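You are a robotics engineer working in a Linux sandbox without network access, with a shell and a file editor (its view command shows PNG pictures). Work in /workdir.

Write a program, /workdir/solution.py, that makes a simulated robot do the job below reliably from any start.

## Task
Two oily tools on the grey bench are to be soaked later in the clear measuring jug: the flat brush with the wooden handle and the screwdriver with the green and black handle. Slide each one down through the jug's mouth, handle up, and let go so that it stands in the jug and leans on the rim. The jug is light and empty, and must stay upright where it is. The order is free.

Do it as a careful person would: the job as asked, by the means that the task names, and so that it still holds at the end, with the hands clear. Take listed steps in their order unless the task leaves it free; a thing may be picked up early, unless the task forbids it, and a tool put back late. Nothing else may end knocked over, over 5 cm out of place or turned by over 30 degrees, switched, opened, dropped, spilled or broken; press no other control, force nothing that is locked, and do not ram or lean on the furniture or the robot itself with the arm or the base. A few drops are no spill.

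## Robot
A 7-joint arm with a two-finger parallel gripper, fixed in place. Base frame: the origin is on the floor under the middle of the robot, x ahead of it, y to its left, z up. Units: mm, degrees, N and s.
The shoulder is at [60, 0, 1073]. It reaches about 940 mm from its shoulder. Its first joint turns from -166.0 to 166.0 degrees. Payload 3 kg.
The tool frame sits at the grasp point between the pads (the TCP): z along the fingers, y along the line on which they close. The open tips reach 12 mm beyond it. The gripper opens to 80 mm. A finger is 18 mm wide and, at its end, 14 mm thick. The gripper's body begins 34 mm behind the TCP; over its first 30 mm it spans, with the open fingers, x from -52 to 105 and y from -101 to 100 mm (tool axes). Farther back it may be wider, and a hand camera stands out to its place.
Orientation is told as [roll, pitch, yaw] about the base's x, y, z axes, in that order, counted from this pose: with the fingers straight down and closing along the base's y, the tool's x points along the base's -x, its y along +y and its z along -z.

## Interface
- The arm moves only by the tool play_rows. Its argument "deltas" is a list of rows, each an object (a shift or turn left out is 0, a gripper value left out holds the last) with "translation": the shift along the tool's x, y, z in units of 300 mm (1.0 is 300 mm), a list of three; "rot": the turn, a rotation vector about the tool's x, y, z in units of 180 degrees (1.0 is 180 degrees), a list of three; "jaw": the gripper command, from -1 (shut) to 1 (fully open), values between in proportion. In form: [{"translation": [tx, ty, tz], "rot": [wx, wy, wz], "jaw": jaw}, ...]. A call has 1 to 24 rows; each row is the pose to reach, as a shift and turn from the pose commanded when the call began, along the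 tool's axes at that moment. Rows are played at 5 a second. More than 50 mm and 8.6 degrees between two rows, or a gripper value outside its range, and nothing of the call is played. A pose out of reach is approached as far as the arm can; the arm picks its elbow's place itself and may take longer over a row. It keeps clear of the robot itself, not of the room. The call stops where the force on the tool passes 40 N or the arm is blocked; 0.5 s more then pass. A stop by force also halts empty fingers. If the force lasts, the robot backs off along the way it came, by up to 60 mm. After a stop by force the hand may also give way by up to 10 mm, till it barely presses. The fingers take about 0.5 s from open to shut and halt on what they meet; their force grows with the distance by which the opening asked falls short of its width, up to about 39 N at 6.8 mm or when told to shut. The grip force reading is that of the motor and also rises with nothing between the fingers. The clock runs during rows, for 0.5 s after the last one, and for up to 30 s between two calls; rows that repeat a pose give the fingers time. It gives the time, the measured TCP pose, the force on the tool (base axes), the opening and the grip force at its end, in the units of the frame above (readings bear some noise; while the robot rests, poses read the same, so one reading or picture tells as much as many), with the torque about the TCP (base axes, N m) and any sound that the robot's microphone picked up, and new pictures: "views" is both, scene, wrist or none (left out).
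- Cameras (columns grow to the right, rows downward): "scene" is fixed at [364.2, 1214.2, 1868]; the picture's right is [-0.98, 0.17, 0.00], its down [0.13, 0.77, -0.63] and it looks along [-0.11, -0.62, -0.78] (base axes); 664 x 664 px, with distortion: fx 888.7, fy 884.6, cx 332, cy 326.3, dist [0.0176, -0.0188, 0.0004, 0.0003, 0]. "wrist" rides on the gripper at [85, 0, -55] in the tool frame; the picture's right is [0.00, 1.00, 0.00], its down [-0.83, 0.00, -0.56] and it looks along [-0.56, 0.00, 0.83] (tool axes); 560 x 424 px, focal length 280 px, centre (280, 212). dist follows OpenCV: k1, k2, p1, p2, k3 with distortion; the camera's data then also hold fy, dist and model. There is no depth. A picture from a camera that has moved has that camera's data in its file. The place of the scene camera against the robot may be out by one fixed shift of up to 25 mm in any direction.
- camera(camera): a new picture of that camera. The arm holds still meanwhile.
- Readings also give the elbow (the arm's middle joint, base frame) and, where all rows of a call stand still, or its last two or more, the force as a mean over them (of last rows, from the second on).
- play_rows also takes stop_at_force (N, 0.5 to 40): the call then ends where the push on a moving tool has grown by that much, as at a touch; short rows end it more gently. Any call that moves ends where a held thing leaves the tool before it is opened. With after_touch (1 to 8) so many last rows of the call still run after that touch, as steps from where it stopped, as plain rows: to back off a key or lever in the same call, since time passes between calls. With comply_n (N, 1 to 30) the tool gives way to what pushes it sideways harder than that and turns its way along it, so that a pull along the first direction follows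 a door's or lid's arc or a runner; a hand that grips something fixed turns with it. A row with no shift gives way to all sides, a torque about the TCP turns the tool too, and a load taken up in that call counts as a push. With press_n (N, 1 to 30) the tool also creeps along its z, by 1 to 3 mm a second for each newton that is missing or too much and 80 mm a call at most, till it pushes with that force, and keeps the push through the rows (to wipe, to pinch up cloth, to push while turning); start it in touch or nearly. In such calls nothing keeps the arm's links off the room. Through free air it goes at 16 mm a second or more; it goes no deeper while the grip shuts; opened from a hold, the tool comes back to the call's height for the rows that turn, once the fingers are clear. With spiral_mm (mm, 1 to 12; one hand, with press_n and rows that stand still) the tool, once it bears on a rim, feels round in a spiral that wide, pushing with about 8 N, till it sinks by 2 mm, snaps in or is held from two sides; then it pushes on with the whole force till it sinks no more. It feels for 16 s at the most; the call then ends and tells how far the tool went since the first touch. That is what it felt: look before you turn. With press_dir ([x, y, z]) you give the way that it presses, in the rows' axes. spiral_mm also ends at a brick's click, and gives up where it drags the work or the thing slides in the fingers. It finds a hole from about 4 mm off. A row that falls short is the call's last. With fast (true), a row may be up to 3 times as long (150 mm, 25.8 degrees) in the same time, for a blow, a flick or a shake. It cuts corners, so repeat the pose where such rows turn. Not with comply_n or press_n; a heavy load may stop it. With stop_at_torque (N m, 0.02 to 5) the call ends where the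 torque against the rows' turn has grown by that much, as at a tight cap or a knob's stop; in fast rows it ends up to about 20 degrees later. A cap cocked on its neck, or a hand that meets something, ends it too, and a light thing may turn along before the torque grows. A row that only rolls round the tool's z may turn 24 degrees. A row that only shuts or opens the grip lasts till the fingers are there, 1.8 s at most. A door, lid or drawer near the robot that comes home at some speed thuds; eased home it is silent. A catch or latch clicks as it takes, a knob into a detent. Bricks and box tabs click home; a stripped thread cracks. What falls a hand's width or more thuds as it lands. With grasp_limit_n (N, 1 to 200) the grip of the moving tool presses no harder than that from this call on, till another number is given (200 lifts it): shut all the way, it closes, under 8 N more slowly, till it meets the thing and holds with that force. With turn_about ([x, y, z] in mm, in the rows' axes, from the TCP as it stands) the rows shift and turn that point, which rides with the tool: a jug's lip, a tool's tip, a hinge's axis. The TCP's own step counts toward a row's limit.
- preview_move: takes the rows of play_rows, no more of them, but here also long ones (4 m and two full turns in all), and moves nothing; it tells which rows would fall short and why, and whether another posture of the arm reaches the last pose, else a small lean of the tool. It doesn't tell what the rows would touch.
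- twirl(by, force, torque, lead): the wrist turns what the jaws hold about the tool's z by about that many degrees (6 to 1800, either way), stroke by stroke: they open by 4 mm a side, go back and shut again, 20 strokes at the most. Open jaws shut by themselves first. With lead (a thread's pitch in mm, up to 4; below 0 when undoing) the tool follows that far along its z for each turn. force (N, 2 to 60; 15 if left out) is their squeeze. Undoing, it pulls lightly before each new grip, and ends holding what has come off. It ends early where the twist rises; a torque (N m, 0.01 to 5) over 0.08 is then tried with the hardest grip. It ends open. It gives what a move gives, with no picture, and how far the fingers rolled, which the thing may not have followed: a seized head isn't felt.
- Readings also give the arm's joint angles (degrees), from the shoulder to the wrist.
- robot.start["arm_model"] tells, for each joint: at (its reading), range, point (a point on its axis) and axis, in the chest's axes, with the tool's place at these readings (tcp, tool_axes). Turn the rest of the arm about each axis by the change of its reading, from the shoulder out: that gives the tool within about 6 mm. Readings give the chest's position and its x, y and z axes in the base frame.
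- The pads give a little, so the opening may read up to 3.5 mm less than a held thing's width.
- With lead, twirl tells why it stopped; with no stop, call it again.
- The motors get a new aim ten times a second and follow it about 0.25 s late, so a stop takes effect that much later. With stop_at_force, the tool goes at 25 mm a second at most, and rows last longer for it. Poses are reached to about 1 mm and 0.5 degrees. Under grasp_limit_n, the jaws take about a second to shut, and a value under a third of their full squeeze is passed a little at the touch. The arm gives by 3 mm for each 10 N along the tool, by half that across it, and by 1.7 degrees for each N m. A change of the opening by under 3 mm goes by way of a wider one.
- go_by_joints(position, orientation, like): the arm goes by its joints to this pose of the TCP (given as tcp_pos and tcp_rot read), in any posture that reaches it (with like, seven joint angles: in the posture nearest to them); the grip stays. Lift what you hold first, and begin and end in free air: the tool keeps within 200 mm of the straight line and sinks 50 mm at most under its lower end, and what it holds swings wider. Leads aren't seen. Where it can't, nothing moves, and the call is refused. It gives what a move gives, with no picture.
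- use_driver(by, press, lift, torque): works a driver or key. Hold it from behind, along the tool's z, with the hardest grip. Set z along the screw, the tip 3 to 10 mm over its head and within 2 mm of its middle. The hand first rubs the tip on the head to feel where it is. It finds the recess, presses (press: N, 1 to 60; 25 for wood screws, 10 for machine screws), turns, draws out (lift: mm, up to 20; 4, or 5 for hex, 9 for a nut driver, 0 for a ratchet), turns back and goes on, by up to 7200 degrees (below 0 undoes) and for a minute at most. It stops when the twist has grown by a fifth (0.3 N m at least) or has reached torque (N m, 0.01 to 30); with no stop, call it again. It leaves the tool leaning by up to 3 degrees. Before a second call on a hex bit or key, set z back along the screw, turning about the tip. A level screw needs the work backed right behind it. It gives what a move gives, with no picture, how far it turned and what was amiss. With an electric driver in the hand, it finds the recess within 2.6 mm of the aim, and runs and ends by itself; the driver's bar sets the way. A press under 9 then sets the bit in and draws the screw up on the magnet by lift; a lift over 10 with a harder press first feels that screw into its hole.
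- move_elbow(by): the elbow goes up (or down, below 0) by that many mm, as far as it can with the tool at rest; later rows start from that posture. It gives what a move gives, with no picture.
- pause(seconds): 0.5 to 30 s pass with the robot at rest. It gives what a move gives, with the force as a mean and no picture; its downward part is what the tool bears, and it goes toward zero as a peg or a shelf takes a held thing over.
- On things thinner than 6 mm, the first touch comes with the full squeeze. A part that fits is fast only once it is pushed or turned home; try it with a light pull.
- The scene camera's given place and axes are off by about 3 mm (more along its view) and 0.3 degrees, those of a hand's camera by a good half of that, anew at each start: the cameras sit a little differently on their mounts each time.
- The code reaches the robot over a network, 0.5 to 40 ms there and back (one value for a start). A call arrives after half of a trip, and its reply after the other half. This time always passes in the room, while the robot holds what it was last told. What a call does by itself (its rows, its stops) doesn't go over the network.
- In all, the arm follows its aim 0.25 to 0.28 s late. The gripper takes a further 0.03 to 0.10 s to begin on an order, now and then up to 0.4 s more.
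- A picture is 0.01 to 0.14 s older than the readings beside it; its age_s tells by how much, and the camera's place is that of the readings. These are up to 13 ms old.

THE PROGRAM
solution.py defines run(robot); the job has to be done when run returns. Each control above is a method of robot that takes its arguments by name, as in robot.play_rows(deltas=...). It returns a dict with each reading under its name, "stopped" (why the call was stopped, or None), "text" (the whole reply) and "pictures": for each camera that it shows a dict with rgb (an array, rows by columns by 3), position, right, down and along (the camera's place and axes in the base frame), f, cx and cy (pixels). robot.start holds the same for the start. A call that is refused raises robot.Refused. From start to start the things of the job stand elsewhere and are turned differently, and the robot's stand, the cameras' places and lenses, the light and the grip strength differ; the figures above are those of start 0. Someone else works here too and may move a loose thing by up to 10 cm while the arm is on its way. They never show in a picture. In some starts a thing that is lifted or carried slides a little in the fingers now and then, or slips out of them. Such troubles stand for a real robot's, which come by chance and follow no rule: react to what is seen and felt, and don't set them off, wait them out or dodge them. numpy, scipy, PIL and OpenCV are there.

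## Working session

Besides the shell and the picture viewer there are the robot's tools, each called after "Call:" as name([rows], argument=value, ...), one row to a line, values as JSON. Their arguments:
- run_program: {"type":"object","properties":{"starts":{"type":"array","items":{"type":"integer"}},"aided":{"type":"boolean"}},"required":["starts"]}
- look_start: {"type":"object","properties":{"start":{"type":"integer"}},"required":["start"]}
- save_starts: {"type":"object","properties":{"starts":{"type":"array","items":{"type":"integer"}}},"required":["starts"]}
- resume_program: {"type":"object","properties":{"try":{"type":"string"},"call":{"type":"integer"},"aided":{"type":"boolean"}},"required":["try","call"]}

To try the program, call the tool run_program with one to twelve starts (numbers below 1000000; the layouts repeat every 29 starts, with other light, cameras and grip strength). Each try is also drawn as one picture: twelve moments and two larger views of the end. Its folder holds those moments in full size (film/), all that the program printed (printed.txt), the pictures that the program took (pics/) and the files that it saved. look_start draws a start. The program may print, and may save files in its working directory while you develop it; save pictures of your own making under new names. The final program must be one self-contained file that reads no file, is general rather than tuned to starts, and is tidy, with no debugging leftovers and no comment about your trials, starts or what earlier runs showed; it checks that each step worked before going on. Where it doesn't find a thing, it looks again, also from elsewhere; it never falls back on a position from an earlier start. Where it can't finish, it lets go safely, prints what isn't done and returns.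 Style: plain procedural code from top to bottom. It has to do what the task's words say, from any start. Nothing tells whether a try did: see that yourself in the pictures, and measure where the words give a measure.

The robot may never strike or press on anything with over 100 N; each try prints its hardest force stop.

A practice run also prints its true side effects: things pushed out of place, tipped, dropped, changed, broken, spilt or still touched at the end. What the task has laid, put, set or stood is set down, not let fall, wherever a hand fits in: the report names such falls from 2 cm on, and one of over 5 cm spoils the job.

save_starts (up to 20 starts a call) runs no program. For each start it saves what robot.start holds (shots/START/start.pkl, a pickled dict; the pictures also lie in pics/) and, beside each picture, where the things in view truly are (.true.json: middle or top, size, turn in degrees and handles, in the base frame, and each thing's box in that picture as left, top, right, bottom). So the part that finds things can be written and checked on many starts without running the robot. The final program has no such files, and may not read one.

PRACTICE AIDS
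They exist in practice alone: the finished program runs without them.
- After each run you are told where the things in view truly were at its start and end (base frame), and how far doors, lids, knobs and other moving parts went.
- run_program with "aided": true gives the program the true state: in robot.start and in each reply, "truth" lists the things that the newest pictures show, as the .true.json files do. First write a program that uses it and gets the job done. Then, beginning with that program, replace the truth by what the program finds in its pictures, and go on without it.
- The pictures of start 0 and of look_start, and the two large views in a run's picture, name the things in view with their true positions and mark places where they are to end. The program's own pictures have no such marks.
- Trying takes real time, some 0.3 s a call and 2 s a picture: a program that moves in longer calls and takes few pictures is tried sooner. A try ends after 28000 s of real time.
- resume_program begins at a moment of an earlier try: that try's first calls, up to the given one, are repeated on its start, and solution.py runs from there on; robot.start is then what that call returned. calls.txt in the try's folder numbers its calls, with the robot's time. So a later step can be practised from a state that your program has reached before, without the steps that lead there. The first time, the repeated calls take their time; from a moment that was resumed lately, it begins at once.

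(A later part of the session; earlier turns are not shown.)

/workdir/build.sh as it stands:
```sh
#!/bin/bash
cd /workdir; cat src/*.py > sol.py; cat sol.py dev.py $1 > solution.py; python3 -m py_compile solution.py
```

```bash
cd /workdir && ./build.sh && wc -l sol.py && cat src/00_head.py src/10_geom.py src/20_arm.py
```

```text
1357 sol.py
"""Stand the screwdriver and the brush in the measuring jug, handle up.

Lengths are in mm, angles in degrees, poses are 4 x 4 matrices in the base frame.
A tool's own frame starts at the end of its handle, with x towards its tip and y along its width.
"""
import itertools

import cv2
import numpy as np
from scipy.optimize import minimize
from scipy.spatial import cKDTree
from scipy.spatial.transform import Rotation

X, Y, Z = np.eye(3)
FINGERS_DOWN = np.diag([-1.0, 1.0, -1.0, 1.0])
BENCH = 730.0
STAND_RADIUS = 270.0
SCENE_MIDDLE = (450.0, 150.0)          # the middle of the region that is searched in the scene picture

# The jug, from its axis and the bench. Its handle points along its heading, its spout the other way.
JUG_HEIGHT, JUG_FLOOR = 145.0, 4.0
RIM_RADIUS, SPOUT_RADIUS = 58.7, 71.0
DARK_RING_RADIUS, BRIGHT_RING_RADIUS = 40.2, 44.3
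INSIDE_AT_FLOOR, INSIDE_AT_RIM = 46.0, 57.0

# Sections of a tool: distance from the handle's end, half width, half thickness, and whether the
# stretch that begins there has the tool's tell-tale colour.
SCREWDRIVER = {
    "name": "screwdriver", "colour": "green", "length": 204.0, "balance": 72.0, "lying": 14.2, "droop": 3.5,
    "hold_at": 26.0, "flat": False, "rolls": 150.0,
    "sections": np.array([
        (0, 8, 7.5, 1), (1.5, 12, 11.3, 1), (5, 15, 14, 1), (10, 16.5, 15.3, 1), (18, 16.8, 15.5, 0),
        (35, 16.6, 15.4, 0), (55, 16.3, 15.1, 0), (68, 14.8, 13.9, 0), (80.5, 12.3, 11.9, 1), (97, 13, 12.6, 1),
        (102, 12.3, 11.9, 1), (105, 9, 8.7, 1), (106, 3, 3, 0), (204, 3, 3, 0)]),
}
BRUSH = {
    "name": "brush", "colour": "wood", "length": 220.0, "balance": 120.0, "lying": 8.5, "droop": 0.0,
    "hold_at": 30.0, "flat": True, "rolls": 0.0,
    "sections": np.array([
        (0, 3, 2, 1), (3, 8, 4.5, 1), (8, 11.8, 6, 1), (16, 14.5, 7, 1), (30, 15.8, 7.5, 1),
        (45, 14.6, 7.3, 1), (60, 12.3, 6.8, 1), (78, 10.6, 6.5, 1), (90, 12.6, 6.8, 1),
        (100, 17, 7, 1), (112, 21.5, 7.5, 1), (129, 24.5, 7.5, 0), (167, 25.5, 8.5, 0),
        (220, 25.5, 7, 0)]),
}
TOOLS = (SCREWDRIVER, BRUSH)

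HIGH_HOVER, LOW_HOVER = 120.0, 40.0    # heights over a grip
SKIM = 3.0                             # the height at which a tool is shifted over a clear bench
FINGER_PLAY = 18.0                     # how much wider than a tool the fingers open
EDGE_MARGIN = 40.0                     # how far inside the bench's edge a tool should lie when it is lifted
RIM_GAP = 5.5                          # how far from the rim a tool is let go
MOST_TRIES = 18                        # how often a tool is tried before it is given up
LAST_STRETCH = 12.0                    # the part of the way into the jug that is felt


class Trouble(Exception):
    """A step did not work out."""


# ---------------------------------------------------------------- geometry

def shift(offset):
    offset = np.asarray(offset, float)
    pose = np.tile(np.eye(4), offset.shape[:-1] + (1, 1))
    pose[..., :3, 3] = offset
    return pose


def turn(axis, angle):
    vector = np.asarray(axis, float) * np.asarray(angle, float)[..., None]
    pose = np.tile(np.eye(4), vector.shape[:-1] + (1, 1))
    pose[..., :3, :3] = Rotation.from_rotvec(vector, degrees=True).as_matrix()
    return pose


def place_of(pose):
    return pose[..., :3, 3]


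def moved(pose, points):
    return np.asarray(points, float) @ np.swapaxes(pose[..., :3, :3], -1, -2) + pose[..., None, :3, 3]


def turn_between(start, end):
    """The rotation vector, in the axes of the first pose, that leads to the second."""
    relative = np.swapaxes(start[..., :3, :3], -1, -2) @ end[..., :3, :3]
    return Rotation.from_matrix(relative).as_rotvec(degrees=True)


def between(start, end, share):
    return shift(share * (place_of(end) - place_of(start))) @ start @ turn(turn_between(start, end), share)


def direction(heading):
    heading = np.radians(heading)
    return np.stack([np.cos(heading), np.sin(heading), np.zeros_like(heading)], axis=-1)


def heading_of(vector):
    return np.degrees(np.arctan2(vector[..., 1], vector[..., 0]))


def length_of(vector):
    return np.linalg.norm(vector, axis=-1)


def combinations(*values):
    return np.array(list(itertools.product(*values)), float).T


def box_points(x, y, z, spacing=11.0):
    """Points on the surface of a box."""
    ticks = [np.linspace(low, high, int(np.ceil((high - low) / spacing)) + 1) for low, high in (x, y, z)]
    points = combinations(*ticks).T
    return points[((points == points.min(0)) | (points == points.max(0))).any(1)]


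def finger_boxes(opening):
    half = opening / 2
    boxes = [((-9, 9), (half, half + 14), (-10, 12)), ((-11, 11), (half + 4, half + 26), (-36, -14))]
    return boxes + [(x, (-y[1], -y[0]), z) for x, y, z in boxes]


def finger_points(opening):
    return np.vstack([box_points(*box, spacing=8) for box in finger_boxes(opening)])


def palm_points():
    """The gripper's body, what is mounted on it, and the last link, in the tool frame."""
    ring = direction(np.arange(0, 360, 20.0))
    return np.vstack([
        box_points((-24, 24), (-101, 101), (-60, -35), 13), box_points((-31, 31), (-104, 104), (-105, -62), 22),
        box_points((-52, -30), (-18, 18), (-86, -48)),
        moved(shift([96, 0, -70]) @ turn(Y, -34), box_points((-14, 14), (-15, 15), (-13, 13))),
        moved(shift([25, 0, -98]) @ turn(Y, -22), box_points((0, 66), (-6, 6), (-5, 5))),
        moved(turn(Z, -135), box_points((40, 88), (-28, 28), (-155, -108), 20)),
        *[ring * 48 - Z * back for back in (110, 140, 170, 200, 230)]])


def section_rings(sections, count=12, roundness=0.85):
    around = direction(np.arange(count) * 360.0 / count)
    rounded = np.sign(around) * np.abs(around) ** roundness
    return np.stack([np.repeat(sections[:, :1], count, 1), sections[:, 1:2] * rounded[:, 0],
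                     sections[:, 2:3] * rounded[:, 1]], axis=-1)


def section_at(tool, along):
    sections = tool["sections"]
    return np.stack([np.interp(along, sections[:, 0], sections[:, k]) for k in range(3)], axis=-1)


def tool_points(tool, spacing=10.0, count=8):
    along = np.linspace(0, tool["length"], int(tool["length"] / spacing) + 1)
    return section_rings(section_at(tool, along), count, 0.2 if tool["flat"] else 1).reshape(-1, 3)


def distance_to_tool(tool, pose, points):
    x, y, z = np.moveaxis(moved(np.linalg.inv(pose), points), -1, 0)
    _, half_width, half_thickness = np.moveaxis(section_at(tool, x), -1, 0)
    beside = np.hypot(np.maximum(np.abs(y) - half_width + half_thickness, 0), z) - half_thickness
    beyond = np.maximum(-x, x - tool["length"])
    return np.where(beyond > 0, np.hypot(beyond, np.maximum(beside, 0)), beside)


def lying_pose(tool, x, y, heading):
    """The pose of a tool that lies on the bench with its point of balance at x, y."""
    spot = np.stack(np.broadcast_arrays(x, y, BENCH + tool["lying"]), axis=-1)
    return shift(spot) @ turn(Z, heading) @ turn(Y, tool["droop"]) @ shift(-tool["balance"] * X)


def leaning_pose(tool, jug, heading, tip_at, tip_aside, spin, gap):
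    """The pose of a tool that stands in the jug and leans towards a heading, a gap short of the rim."""
    outwards, depth = direction(heading), JUG_HEIGHT - JUG_FLOOR
    lean = np.zeros_like(heading)
    for _ in range(3):
        _, half_width, half_thickness = section_at(tool, tool["length"] - depth / np.cos(lean)).T
        girth = half_thickness + (half_width - half_thickness) * np.abs(np.sin(np.radians(spin)))
        at_rim = np.sqrt((INSIDE_AT_RIM - gap) ** 2 - tip_aside ** 2) - girth / np.cos(lean)
        lean = np.arctan2(at_rim - tip_at, depth)
    tip = place_of(jug) + tip_at[:, None] * outwards + tip_aside[:, None] * direction(heading + 90)
    pose = shift(tip) @ turn(Z, heading + 180) @ turn(Y, 90 - np.degrees(lean)) @ turn(X, spin)
    lowest = moved(pose, section_rings(tool["sections"][-1:] * [0, 1, 1, 0])[0])[..., 2].min(1)
    return shift((BENCH + JUG_FLOOR - lowest)[:, None] * Z) @ pose @ shift(-tool["length"] * X)


def balance_point(tool, pose):
    return moved(pose, [tool["balance"] * X])[..., 0, :]


def tip_of(tool, pose):
    return moved(pose, [tool["length"] * X])[..., 0, :]


def gap_between(tool, first, second):
    """How far apart the ends of a tool are in two poses."""
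    ends = [0 * X, tool["length"] * X]
    return length_of(moved(first, ends) - moved(second, ends)).max(-1)


def rim_radius(angle):
    """The rim's distance from the jug's axis at an angle from the jug's heading."""
    from_spout = np.abs(np.asarray(angle) % 360 - 180)
    return np.interp(from_spout, (0, 5, 10, 15, 22, 30, 40), (SPOUT_RADIUS, 70.1, 68.0, 65.3, 62.0, 59.7, RIM_RADIUS))


def jug_outline():
    """The jug's rim and the top of its handle."""
    around = np.arange(0, 360, 3.0)
    rim = rim_radius(around)[:, None] * direction(around) + JUG_HEIGHT * Z
    return np.vstack([rim, combinations(np.arange(62, 103, 5), (-11, -4, 4, 11), [JUG_HEIGHT - 6]).T])


def room_in_jug(jug, points):
    """How far points are from the jug's wall on their way in; below 0 they would be in it or outside."""
    offset = points - place_of(jug)
    inside = np.interp(offset[..., 2], (JUG_FLOOR, JUG_HEIGHT), (INSIDE_AT_FLOOR, INSIDE_AT_RIM))
    gap, above = inside - length_of(offset[..., :2]), offset[..., 2] - JUG_HEIGHT
    return np.where(above > 0, np.hypot(np.maximum(gap, 0), above), gap)


PALM, JUG_OUTLINE = palm_points(), jug_outline()


# ---------------------------------------------------------------- the arm's model

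def read_arm(start):
    model, chest = start["arm_model"], np.array(start["chest position"])
    axes = np.array(model["axis"]) / length_of(np.array(model["axis"]))[:, None]
    tool = shift(chest + model["tcp"])
    tool[:3, :3] = Rotation.from_matrix(np.array(model["tool_axes"]).T).as_matrix()
    low, high = np.array(model["range"]).T
    return {"at": np.array(model["at"]), "low": low, "high": high, "points": chest + model["point"],
            "axes": axes, "cross": np.array([np.cross(np.eye(3), axis) for axis in axes]), "tool": tool}


def forward(arm, joints):
    """The TCP's poses and the joints' points and axes for rows of joint angles."""
    angles = np.radians(np.atleast_2d(joints) - arm["at"])[..., None, None]
    turns = np.eye(3) + np.sin(angles) * arm["cross"] + (1 - np.cos(angles)) * (arm["cross"] @ arm["cross"])
    rotation, offset = np.tile(np.eye(3), (len(angles), 1, 1)), np.zeros((len(angles), 3))
    points, axes = [], []
    for j in range(7):
        points.append(rotation @ arm["points"][j] + offset)
        axes.append(rotation @ arm["axes"][j])
        rotation = rotation @ turns[:, j]
        offset = points[j] - rotation @ arm["points"][j]
    pose = shift(offset)
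    pose[:, :3, :3] = rotation
    return pose @ arm["tool"], np.stack(points, 1), np.stack(axes, 1)


def inverse(arm, goals, joints, steps=12, relax=0):
    """Joint angles for the goals, from the given ones on, and which goals they reach.

    In the first `relax` steps the posture also seeks an upright elbow and the joints' mid ranges.
    """
    joints = np.array(np.broadcast_to(joints, (len(goals), 7)), float)
    middle, half = (arm["high"] + arm["low"]) / 2, (arm["high"] - arm["low"]) / 2
    for step in range(steps + 1):
        poses, points, axes = forward(arm, joints)
        twist = np.radians(poses[:, :3, :3] @ turn_between(poses, goals)[..., None])[..., 0]
        error = np.hstack([(place_of(goals) - place_of(poses)) / 300, twist])
        if step == steps:
            return joints, length_of(error) < 0.004
        columns = np.concatenate([np.cross(axes, place_of(poses)[:, None] - points) / 300, axes], axis=2)
        jacobian = np.swapaxes(columns, 1, 2)
        wish = np.zeros_like(joints)
        if step < relax:
            wish = -0.5 * ((joints - middle) / half) ** 7
            wish[:, 2] -= 0.002 * joints[:, 2]
        damping = (0.0005 + 0.05 * length_of(error) ** 2)[:, None, None] * np.eye(6)
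        rest = error[..., None] - jacobian @ wish[..., None]
        change = np.degrees((columns @ np.linalg.solve(jacobian @ columns + damping, rest))[..., 0] + wish)
        change /= np.maximum(1, np.abs(change).max(1) / 30)[:, None]
        joints = np.clip(joints + change, arm["low"] + 1, arm["high"] - 1)


def ease_of(arm, joints):
    """Degrees to spare before a joint's limit, a stretched arm or a drooping elbow."""
    joints = np.atleast_2d(joints)
    spare = np.minimum(joints - arm["low"], arm["high"] - joints).min(1)
    _, points, _ = forward(arm, joints)
    reach = points[:, 5] - points[:, 0]
    sideways = np.cross(Z, reach) / length_of(np.cross(Z, reach))[:, None]
    elbow = points[:, 3] - points[:, 0]
    upwards = np.cross(reach / length_of(reach)[:, None], sideways)
    swivel = np.degrees(np.arctan2(np.abs((elbow * sideways).sum(1)), (elbow * upwards).sum(1)))
    return np.minimum.reduce([spare, 1.5 * (joints[:, 3] - 28), 75 - swivel])


def postures_for(arm, goals):
    """An elbow-up posture for each goal and its ease, which is -1 where there is none."""
    wrist = place_of(goals) - 200 * goals[:, :3, 2] - arm["points"][0]
    joints = np.tile([0.0, 25, 0, 100, 0, 55, 0], (len(goals), 1))
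    joints[:, 0] = heading_of(wrist)
    apart = np.swapaxes(forward(arm, joints)[0][:, :3, :3], 1, 2) @ goals[:, :3, :3]
    roll = np.degrees(np.arctan2(apart[:, 1, 0] - apart[:, 0, 1], apart[:, 0, 0] + apart[:, 1, 1]))
    middle = (arm["low"][6] + arm["high"][6]) / 2
    joints[:, 6] = np.clip((roll - middle + 180) % 360 - 180 + middle, arm["low"][6] + 9, arm["high"][6] - 9)
    joints, reached = inverse(arm, goals, joints, steps=26, relax=18)
    return joints, np.where(reached, ease_of(arm, joints), -1)


def follow(arm, joints, starts, ends, parts=3):
    """The postures after straight moves, and the least ease on the way."""
    ease = np.full(len(ends), np.inf)
    for part in range(1, parts + 1):
        joints, reached = inverse(arm, between(starts, ends, part / parts), joints, steps=6)
        ease = np.minimum(ease, np.where(reached, ease_of(arm, joints), -1))
    return joints, ease
```

```bash
cd /workdir && cat src/30_vision.py
```

```text
# ---------------------------------------------------------------- pictures

def project(view, points):
    """Pixel columns and rows of points; those behind the camera land far outside."""
    offset = np.asarray(points, float) - view["position"]
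    depth = offset @ view["along"]
    x, y = (np.where(depth > 5, offset @ view[axis] / np.maximum(depth, 5), 2.5).clip(-2.5, 2.5)
            for axis in ("right", "down"))
    if "dist" in view:
        k1, k2, p1, p2, k3 = view["dist"]
        r2 = np.minimum(x * x + y * y, 1.0)
        gain = 1 + r2 * (k1 + r2 * (k2 + r2 * k3))
        x, y = (x * gain + 2 * p1 * x * y + p2 * (r2 + 2 * x * x),
                y * gain + 2 * p2 * x * y + p1 * (r2 + 2 * y * y))
    return np.stack([view["cx"] + view["f"] * x, view["cy"] + view.get("fy", view["f"]) * y], axis=-1) - 0.5


def values_at(image, pixels):
    return cv2.remap(image, pixels.astype(np.float32), None, cv2.INTER_LINEAR)


def sample(view, layer, points):
    return values_at(view[layer], project(view, points))


def level_grid(middle, reach, cell, height):
    ticks = np.arange(-round(reach / cell), round(reach / cell) + 1) * cell
    return np.stack(np.broadcast_arrays(middle[0] + ticks[None], middle[1] + ticks[:, None], height), axis=-1)


def paint_hull(image, pixels, value):
    hull = cv2.convexHull(np.round(pixels * 16).astype(np.int32))
    cv2.fillConvexPoly(image, hull, value, cv2.LINE_8, 4)


def prepare(picture, hand=None, opening=None):
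    """A picture with its layers: brightness, the two tell-tale colours, and where no finger is in the way."""
    view = dict(picture)
    rgb = picture["rgb"].astype(np.float32)
    view["grey"] = np.log(rgb.mean(2) + 20)
    smooth = cv2.GaussianBlur(rgb, (0, 0), 0.6) + 10
    smooth /= np.median((smooth / smooth[..., 1:2]).reshape(-1, 3), axis=0)
    red, green, blue = np.moveaxis(smooth, 2, 0)
    view["green"] = np.clip((np.log(green / np.maximum(red, blue)) - 0.07) / 0.16, 0, 1)
    warmth = np.minimum(1.3 * np.log(red / green), np.log(green / blue))
    view["wood"] = (np.clip((warmth - 0.05) / 0.08, 0, 1) * np.clip((red - blue - 14) / 8, 0, 1)
                    * (red < 1.5 * green) * (green < 1.8 * blue)).astype(np.float32)
    view["open"] = np.ones(rgb.shape[:2], np.float32)
    if hand is not None:
        for x, y, z in finger_boxes(opening):
            corners = combinations(*[(low - 4, high + 4) for low, high in (x, y, z)]).T
            paint_hull(view["open"], project(view, moved(hand, corners)), 0)
    return view


def mount_error(view, hand, opening):
    """How far the hand camera sits from its given place, in the tool frame, told by the outline of the dark pads."""
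    corners = np.array([(9, 0, 9.2), (9, 9, 9.2), (9, 9, -5.7), (-9, 8.7, -5.6), (-9, 0, -5.6)])
    normals = np.array([(0, 0, 1), (0, 1, 0), (0, 1, 0), (0, 0, -1)])
    outline = np.linspace(corners[:-1], corners[1:], 12)[2:-2] + opening / 2 * Y
    error = np.zeros(3)
    for step, count in ((1.2, 8), (0.3, 6)):
        trials = error + step * combinations(*[range(-count, count + 1)] * 3).T
        outside, inside = (sample(view, "grey", moved(hand @ shift(-trials), np.vstack(
            [(outline + way * step * normals).reshape(-1, 3) * (1, side, 1) for side in (1, -1)]))) for way in (1, -1))
        error = trials[np.maximum(outside - inside, -0.2).mean(1).argmax()]
    return error


# ---------------------------------------------------------------- finding the tools

def draw_tool(view, tool, pose, corner, shape, zoom):
    """Where a tool in this pose shows its colour, in an enlarged window of a picture."""
    sections = tool["sections"]
    rings = moved(pose, section_rings(sections).reshape(-1, 3)).reshape(len(sections), -1, 3)
    pixels = (project(view, rings) - corner + 0.5) * zoom - 0.5
    distance = length_of((rings[1:] + rings[:-1]).mean(1) / 2 - view["position"])
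    image = np.zeros((shape[0] * zoom, shape[1] * zoom), np.uint8)
    for k in np.argsort(-distance):
        paint_hull(image, pixels[k:k + 2].reshape(-1, 2), 255 * int(sections[k, 3]))
    return cv2.resize(image, shape[::-1], interpolation=cv2.INTER_AREA).astype(np.float32) / 255


def windows_on(views, tool, pose, margin):
    """The parts of the pictures around a tool's handle."""
    sections = tool["sections"]
    handle = sections[:np.flatnonzero(sections[:, 3])[-1] + 2] + [0, margin, margin, 0]
    handle[[0, -1], 0] += [-margin, margin]
    outline = moved(pose, section_rings(handle).reshape(-1, 3))
    windows = []
    for view in views:
        near = np.zeros_like(view["open"])
        paint_hull(near, project(view, outline), 1)
        left, top, width, height = cv2.boundingRect(near.astype(np.uint8))
        if width * height > 30:
            part = np.s_[top:top + height, left:left + width]
            seen = view[tool["colour"]][part]
            weight = near[part] * np.maximum(view["open"][part], seen > 0.5)
            zoom = int(np.clip(260 / np.sqrt(width * height), 1, 4))
            windows.append((view, np.array([left, top]), seen, weight, zoom))
    return windows


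def match_of(windows, tool, pose):
    """How well a tool in this pose covers the pixels of its colour, from 0 to 1."""
    shares = []
    for view, corner, seen, weight, zoom in windows:
        drawn = draw_tool(view, tool, pose, corner, seen.shape, zoom)
        shares.append((np.minimum(drawn, seen) * weight).sum() / ((np.maximum(drawn, seen) * weight).sum() + 5))
    return float(np.mean(shares)) if shares else 0.0


def fit_tool(views, tool, pose_of, values, steps):
    """Vary the values that give a tool's pose till it matches the pictures; gives them and the match."""
    values, steps = np.array(values, float), np.array(steps, float)
    for scale, margin in ((1.0, 26), (0.35, 12)):
        windows = windows_on(views, tool, pose_of(*values), margin)
        simplex = np.vstack([values, values + np.diag(steps * scale)])
        result = minimize(lambda trial: -match_of(windows, tool, pose_of(*trial)), values, method="Nelder-Mead",
                          options={"initial_simplex": simplex, "xatol": 0.15, "fatol": 0.002,
                                   "maxfev": 45 * len(values)})
        values = result.x
    return values, -result.fun


def fit_lying(views, tool, pose):
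    """The pose of a tool that lies nearly so, and the match."""
    middle = balance_point(tool, pose)

    def pose_of(x, y, swing):
        return shift(middle + [x, y, 0]) @ turn(Z, swing) @ shift(-middle) @ pose

    values, match = fit_tool(views, tool, pose_of, (0, 0, 0), (7, 7, 7))
    return pose_of(*values), match


def find_held(view, tool, hand, held):
    """The pose of a tool between the pads, in the hand's frame, searched widely around the expected one."""
    def pose_of(slid, sunk, swung, aside=0.0, askew=0.0):
        return shift([slid, aside, sunk]) @ turn(Y, swung) @ turn(Z, askew) @ held

    trials = combinations((-16, -8, 0, 8, 16), (-6, 0, 6), range(-60, 61, 6)).T
    windows = [(view, np.zeros(2), view[tool["colour"]], np.maximum(view["open"], view[tool["colour"]] > 0.5), 1)]
    start = max(trials, key=lambda trial: match_of(windows, tool, hand @ pose_of(*trial)) - abs(trial[2]) / 300)
    values, match = fit_tool([view], tool, lambda *trial: hand @ pose_of(*trial), (*start, 0, 0), (4, 4, 4, 2, 2))
    return pose_of(*values[:3]), match


def fit_freely(views, tool, pose):
    """The pose of a tool that is near this one in space, and the match."""
    def pose_of(x, y, z, nod, sway, spin=0.0):
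        return shift([x, y, z]) @ pose @ turn(Y, nod) @ turn(Z, sway) @ turn(X, spin)

    steps = (6, 6, 4, 5, 5, 15)[:5 + tool["flat"]]
    values, match = fit_tool(views, tool, pose_of, np.zeros(len(steps)), steps)
    return pose_of(*values), match


def find_standing(views, tool, jug):
    """The best match for a tool that leans in the jug."""
    heading, tip_at = combinations(range(0, 360, 10), (-38, -19, 0))
    poses = leaning_pose(tool, jug, heading, tip_at, 0 * tip_at, 0 * tip_at, 0.0)
    matches = [match_of(windows_on(views[:2], tool, pose, 12), tool, pose) for pose in poses]
    return fit_freely(views, tool, poses[np.argmax(matches)])


def find_lying(views, tool, middle, reach):
    """The best match for a tool that lies on the bench within reach of a point."""
    cell = 4.0
    grid = level_grid(middle, reach + 130, cell, BENCH + tool["lying"])
    seen = sum(sample(view, tool["colour"], grid) for view in views)
    seen /= np.maximum(1, sum(sample(view, "open", grid) for view in views))
    stencil = level_grid((0, 0), 140, cell, 0.0)
    sections = tool["sections"]
    scores = []
    for heading in range(0, 360, 10):
        along, across = stencil @ direction(heading) + tool["balance"], np.abs(stencil @ direction(heading + 90))
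        painted = sections[np.clip(np.searchsorted(sections[:, 0], along) - 1, 0, None), 3] > 0
        inside = (painted & (along > 0) & (across < section_at(tool, along)[..., 1])).astype(np.float32)
        around = cv2.dilate(inside, np.ones((11, 11))) - cv2.dilate(inside, np.ones((3, 3)))
        scores.append(cv2.filter2D(seen, -1, (inside - 0.6 * around) / inside.sum(), borderType=cv2.BORDER_CONSTANT))
    scores = np.array(scores) * (length_of(grid[..., :2] - np.array(middle[:2])) < reach)
    fits = [(None, 0.0)]
    for _ in range(3):
        k, row, column = np.unravel_index(scores.argmax(), scores.shape)
        if scores[k, row, column] < max(0.2, fits[-1][1] - 0.3):
            break
        pose = lying_pose(tool, *grid[row, column, :2], 10.0 * k)
        handle_end = sections[np.flatnonzero(sections[:, 3])[-1] + 1, 0]
        other_way = lying_pose(tool, *moved(pose, [(handle_end - tool["balance"]) * X])[0, :2], 10.0 * k + 180)
        fits += [fit_lying(views, tool, start) for start in (pose, other_way)]
        fits.sort(key=lambda fit: fit[1])
        scores[:, length_of(grid - grid[row, column]) < 90] = 0
    return fits[-1]


# ---------------------------------------------------------------- finding the jug

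def line_layers(view, middle, reach, cell, height):
    """Thin lines on a level plane: how much brighter they are across (mean, cosine and sine part)."""
    grid = level_grid(middle, reach, cell, height)
    pixel = length_of(np.append(middle[:2], height) - view["position"]) / view["f"]
    blur = max(0.8 * pixel, 0.9) / cell
    image = cv2.GaussianBlur(sample(view, "grey", grid), (0, 0), blur)
    valid = cv2.erode((sample(view, "open", grid) > 0.99).astype(np.float32), np.ones((9, 9)))
    xx, yy, xy = (-cv2.Sobel(image, -1, *order) * blur ** 2 / 4 for order in ((2, 0), (0, 2), (1, 1)))
    slope = np.hypot(cv2.Sobel(image, -1, 1, 0), cv2.Sobel(image, -1, 0, 1)) * blur / 8
    gain = valid / (np.sqrt(xx ** 2 + yy ** 2 + 2 * xy ** 2) + 0.5 * slope + 0.006)
    return np.stack([(xx + yy) / 2, (xx - yy) / 2, xy]) * gain


def circle_score(layers, radius, cell):
    """For each cell as the centre: how well a circle lies on bright lines."""
    around = np.arange(0, 360, 1.0)
    half = int(radius / cell) + 2
    columns, rows = np.round(radius / cell * direction(around)[:, :2] + half).astype(int).T
    score = 0
    for layer, weight in zip(layers, (np.ones_like(around), *direction(2 * around).T[:2])):
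        kernel = np.zeros((2 * half + 1, 2 * half + 1), np.float32)
        np.add.at(kernel, (rows, columns), weight / len(around))
        score = score + cv2.filter2D(layer.astype(np.float32), -1, kernel, borderType=cv2.BORDER_CONSTANT)
    return score


def ring_brightness(view, rings):
    """How much each closed ring of points stands out as a thin bright line, from -1 to 1."""
    pixels = project(view, rings)
    tangents = np.roll(pixels, -1, -2) - np.roll(pixels, 1, -2)
    across = 1.3 * tangents[..., ::-1] * (1, -1) / (length_of(tangents)[..., None] + 1e-9)
    image = cv2.GaussianBlur(view["grey"], (0, 0), 0.6)
    left, middle, right = (values_at(image, pixels + side * across) for side in (-1, 0, 1))
    ridge = middle - (left + right) / 2
    return (values_at(view["open"], pixels) * ridge / (np.abs(ridge) + np.abs(left - right) / 4 + 0.01)).mean(-1)


def jug_clarity(views, poses, spout=False):
    """How clearly the jug's bright rim and the rings of its foot show in each of these poses."""
    around = np.arange(0, 360, 3.0)
    rings = ((rim_radius(around)[:, None] if spout else RIM_RADIUS) * direction(around) + (JUG_HEIGHT + 0.5) * Z,
             DARK_RING_RADIUS * direction(around) + Z, BRIGHT_RING_RADIUS * direction(around) + Z)
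    rim, dark, bright = (np.mean([ring_brightness(view, moved(poses, ring)) for view in views], axis=0)
                         for ring in rings)
    return np.sqrt(np.maximum(rim, 0) * np.maximum(0.65 * -dark + 0.35 * bright, 0.01))


def find_jug(views, middle, reach, height_doubt=0):
    """The best match for the jug within reach of a point: its pose and how clearly it shows."""
    cell = 1.6
    foot, rim = (sum(line_layers(view, middle, reach + 70, cell, BENCH + height) for view in views) / len(views)
                 for height in (1, JUG_HEIGHT + 0.5))
    on_foot = circle_score(-foot, DARK_RING_RADIUS, cell)
    on_foot += cv2.dilate(on_foot, np.ones((5, 5)))
    grid = level_grid(middle, reach + 70, cell, BENCH)
    score = np.maximum(on_foot, 0.03) * circle_score(rim, RIM_RADIUS, cell)
    score *= length_of(grid[..., :2] - np.array(middle[:2])) < reach
    x, y, z = combinations(range(-3, 4), range(-3, 4), range(-height_doubt, height_doubt + 1, 6))
    fits = []
    for _ in range(12 if height_doubt else 3):
        peak = grid[np.unravel_index(score.argmax(), score.shape)]
        score[length_of(grid - peak) < 8] = 0
        sight = peak + 100 * Z - views[0]["position"]
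        trials = shift(peak + np.column_stack([x, y, 0 * z]) + z[:, None] * sight / sight[2])
        clarity = jug_clarity(views, trials)
        fits.append((clarity.max(), trials[clarity.argmax()]))
    x, y, heading = combinations((-0.7, 0, 0.7), (-0.7, 0, 0.7), range(0, 360, 5))
    trials = shift(np.column_stack([x, y, 0 * x])) @ max(fits, key=lambda fit: fit[0])[1] @ turn(Z, heading)
    clarity = jug_clarity(views, trials, spout=True)
    return trials[clarity.argmax()], float(clarity.max())
```

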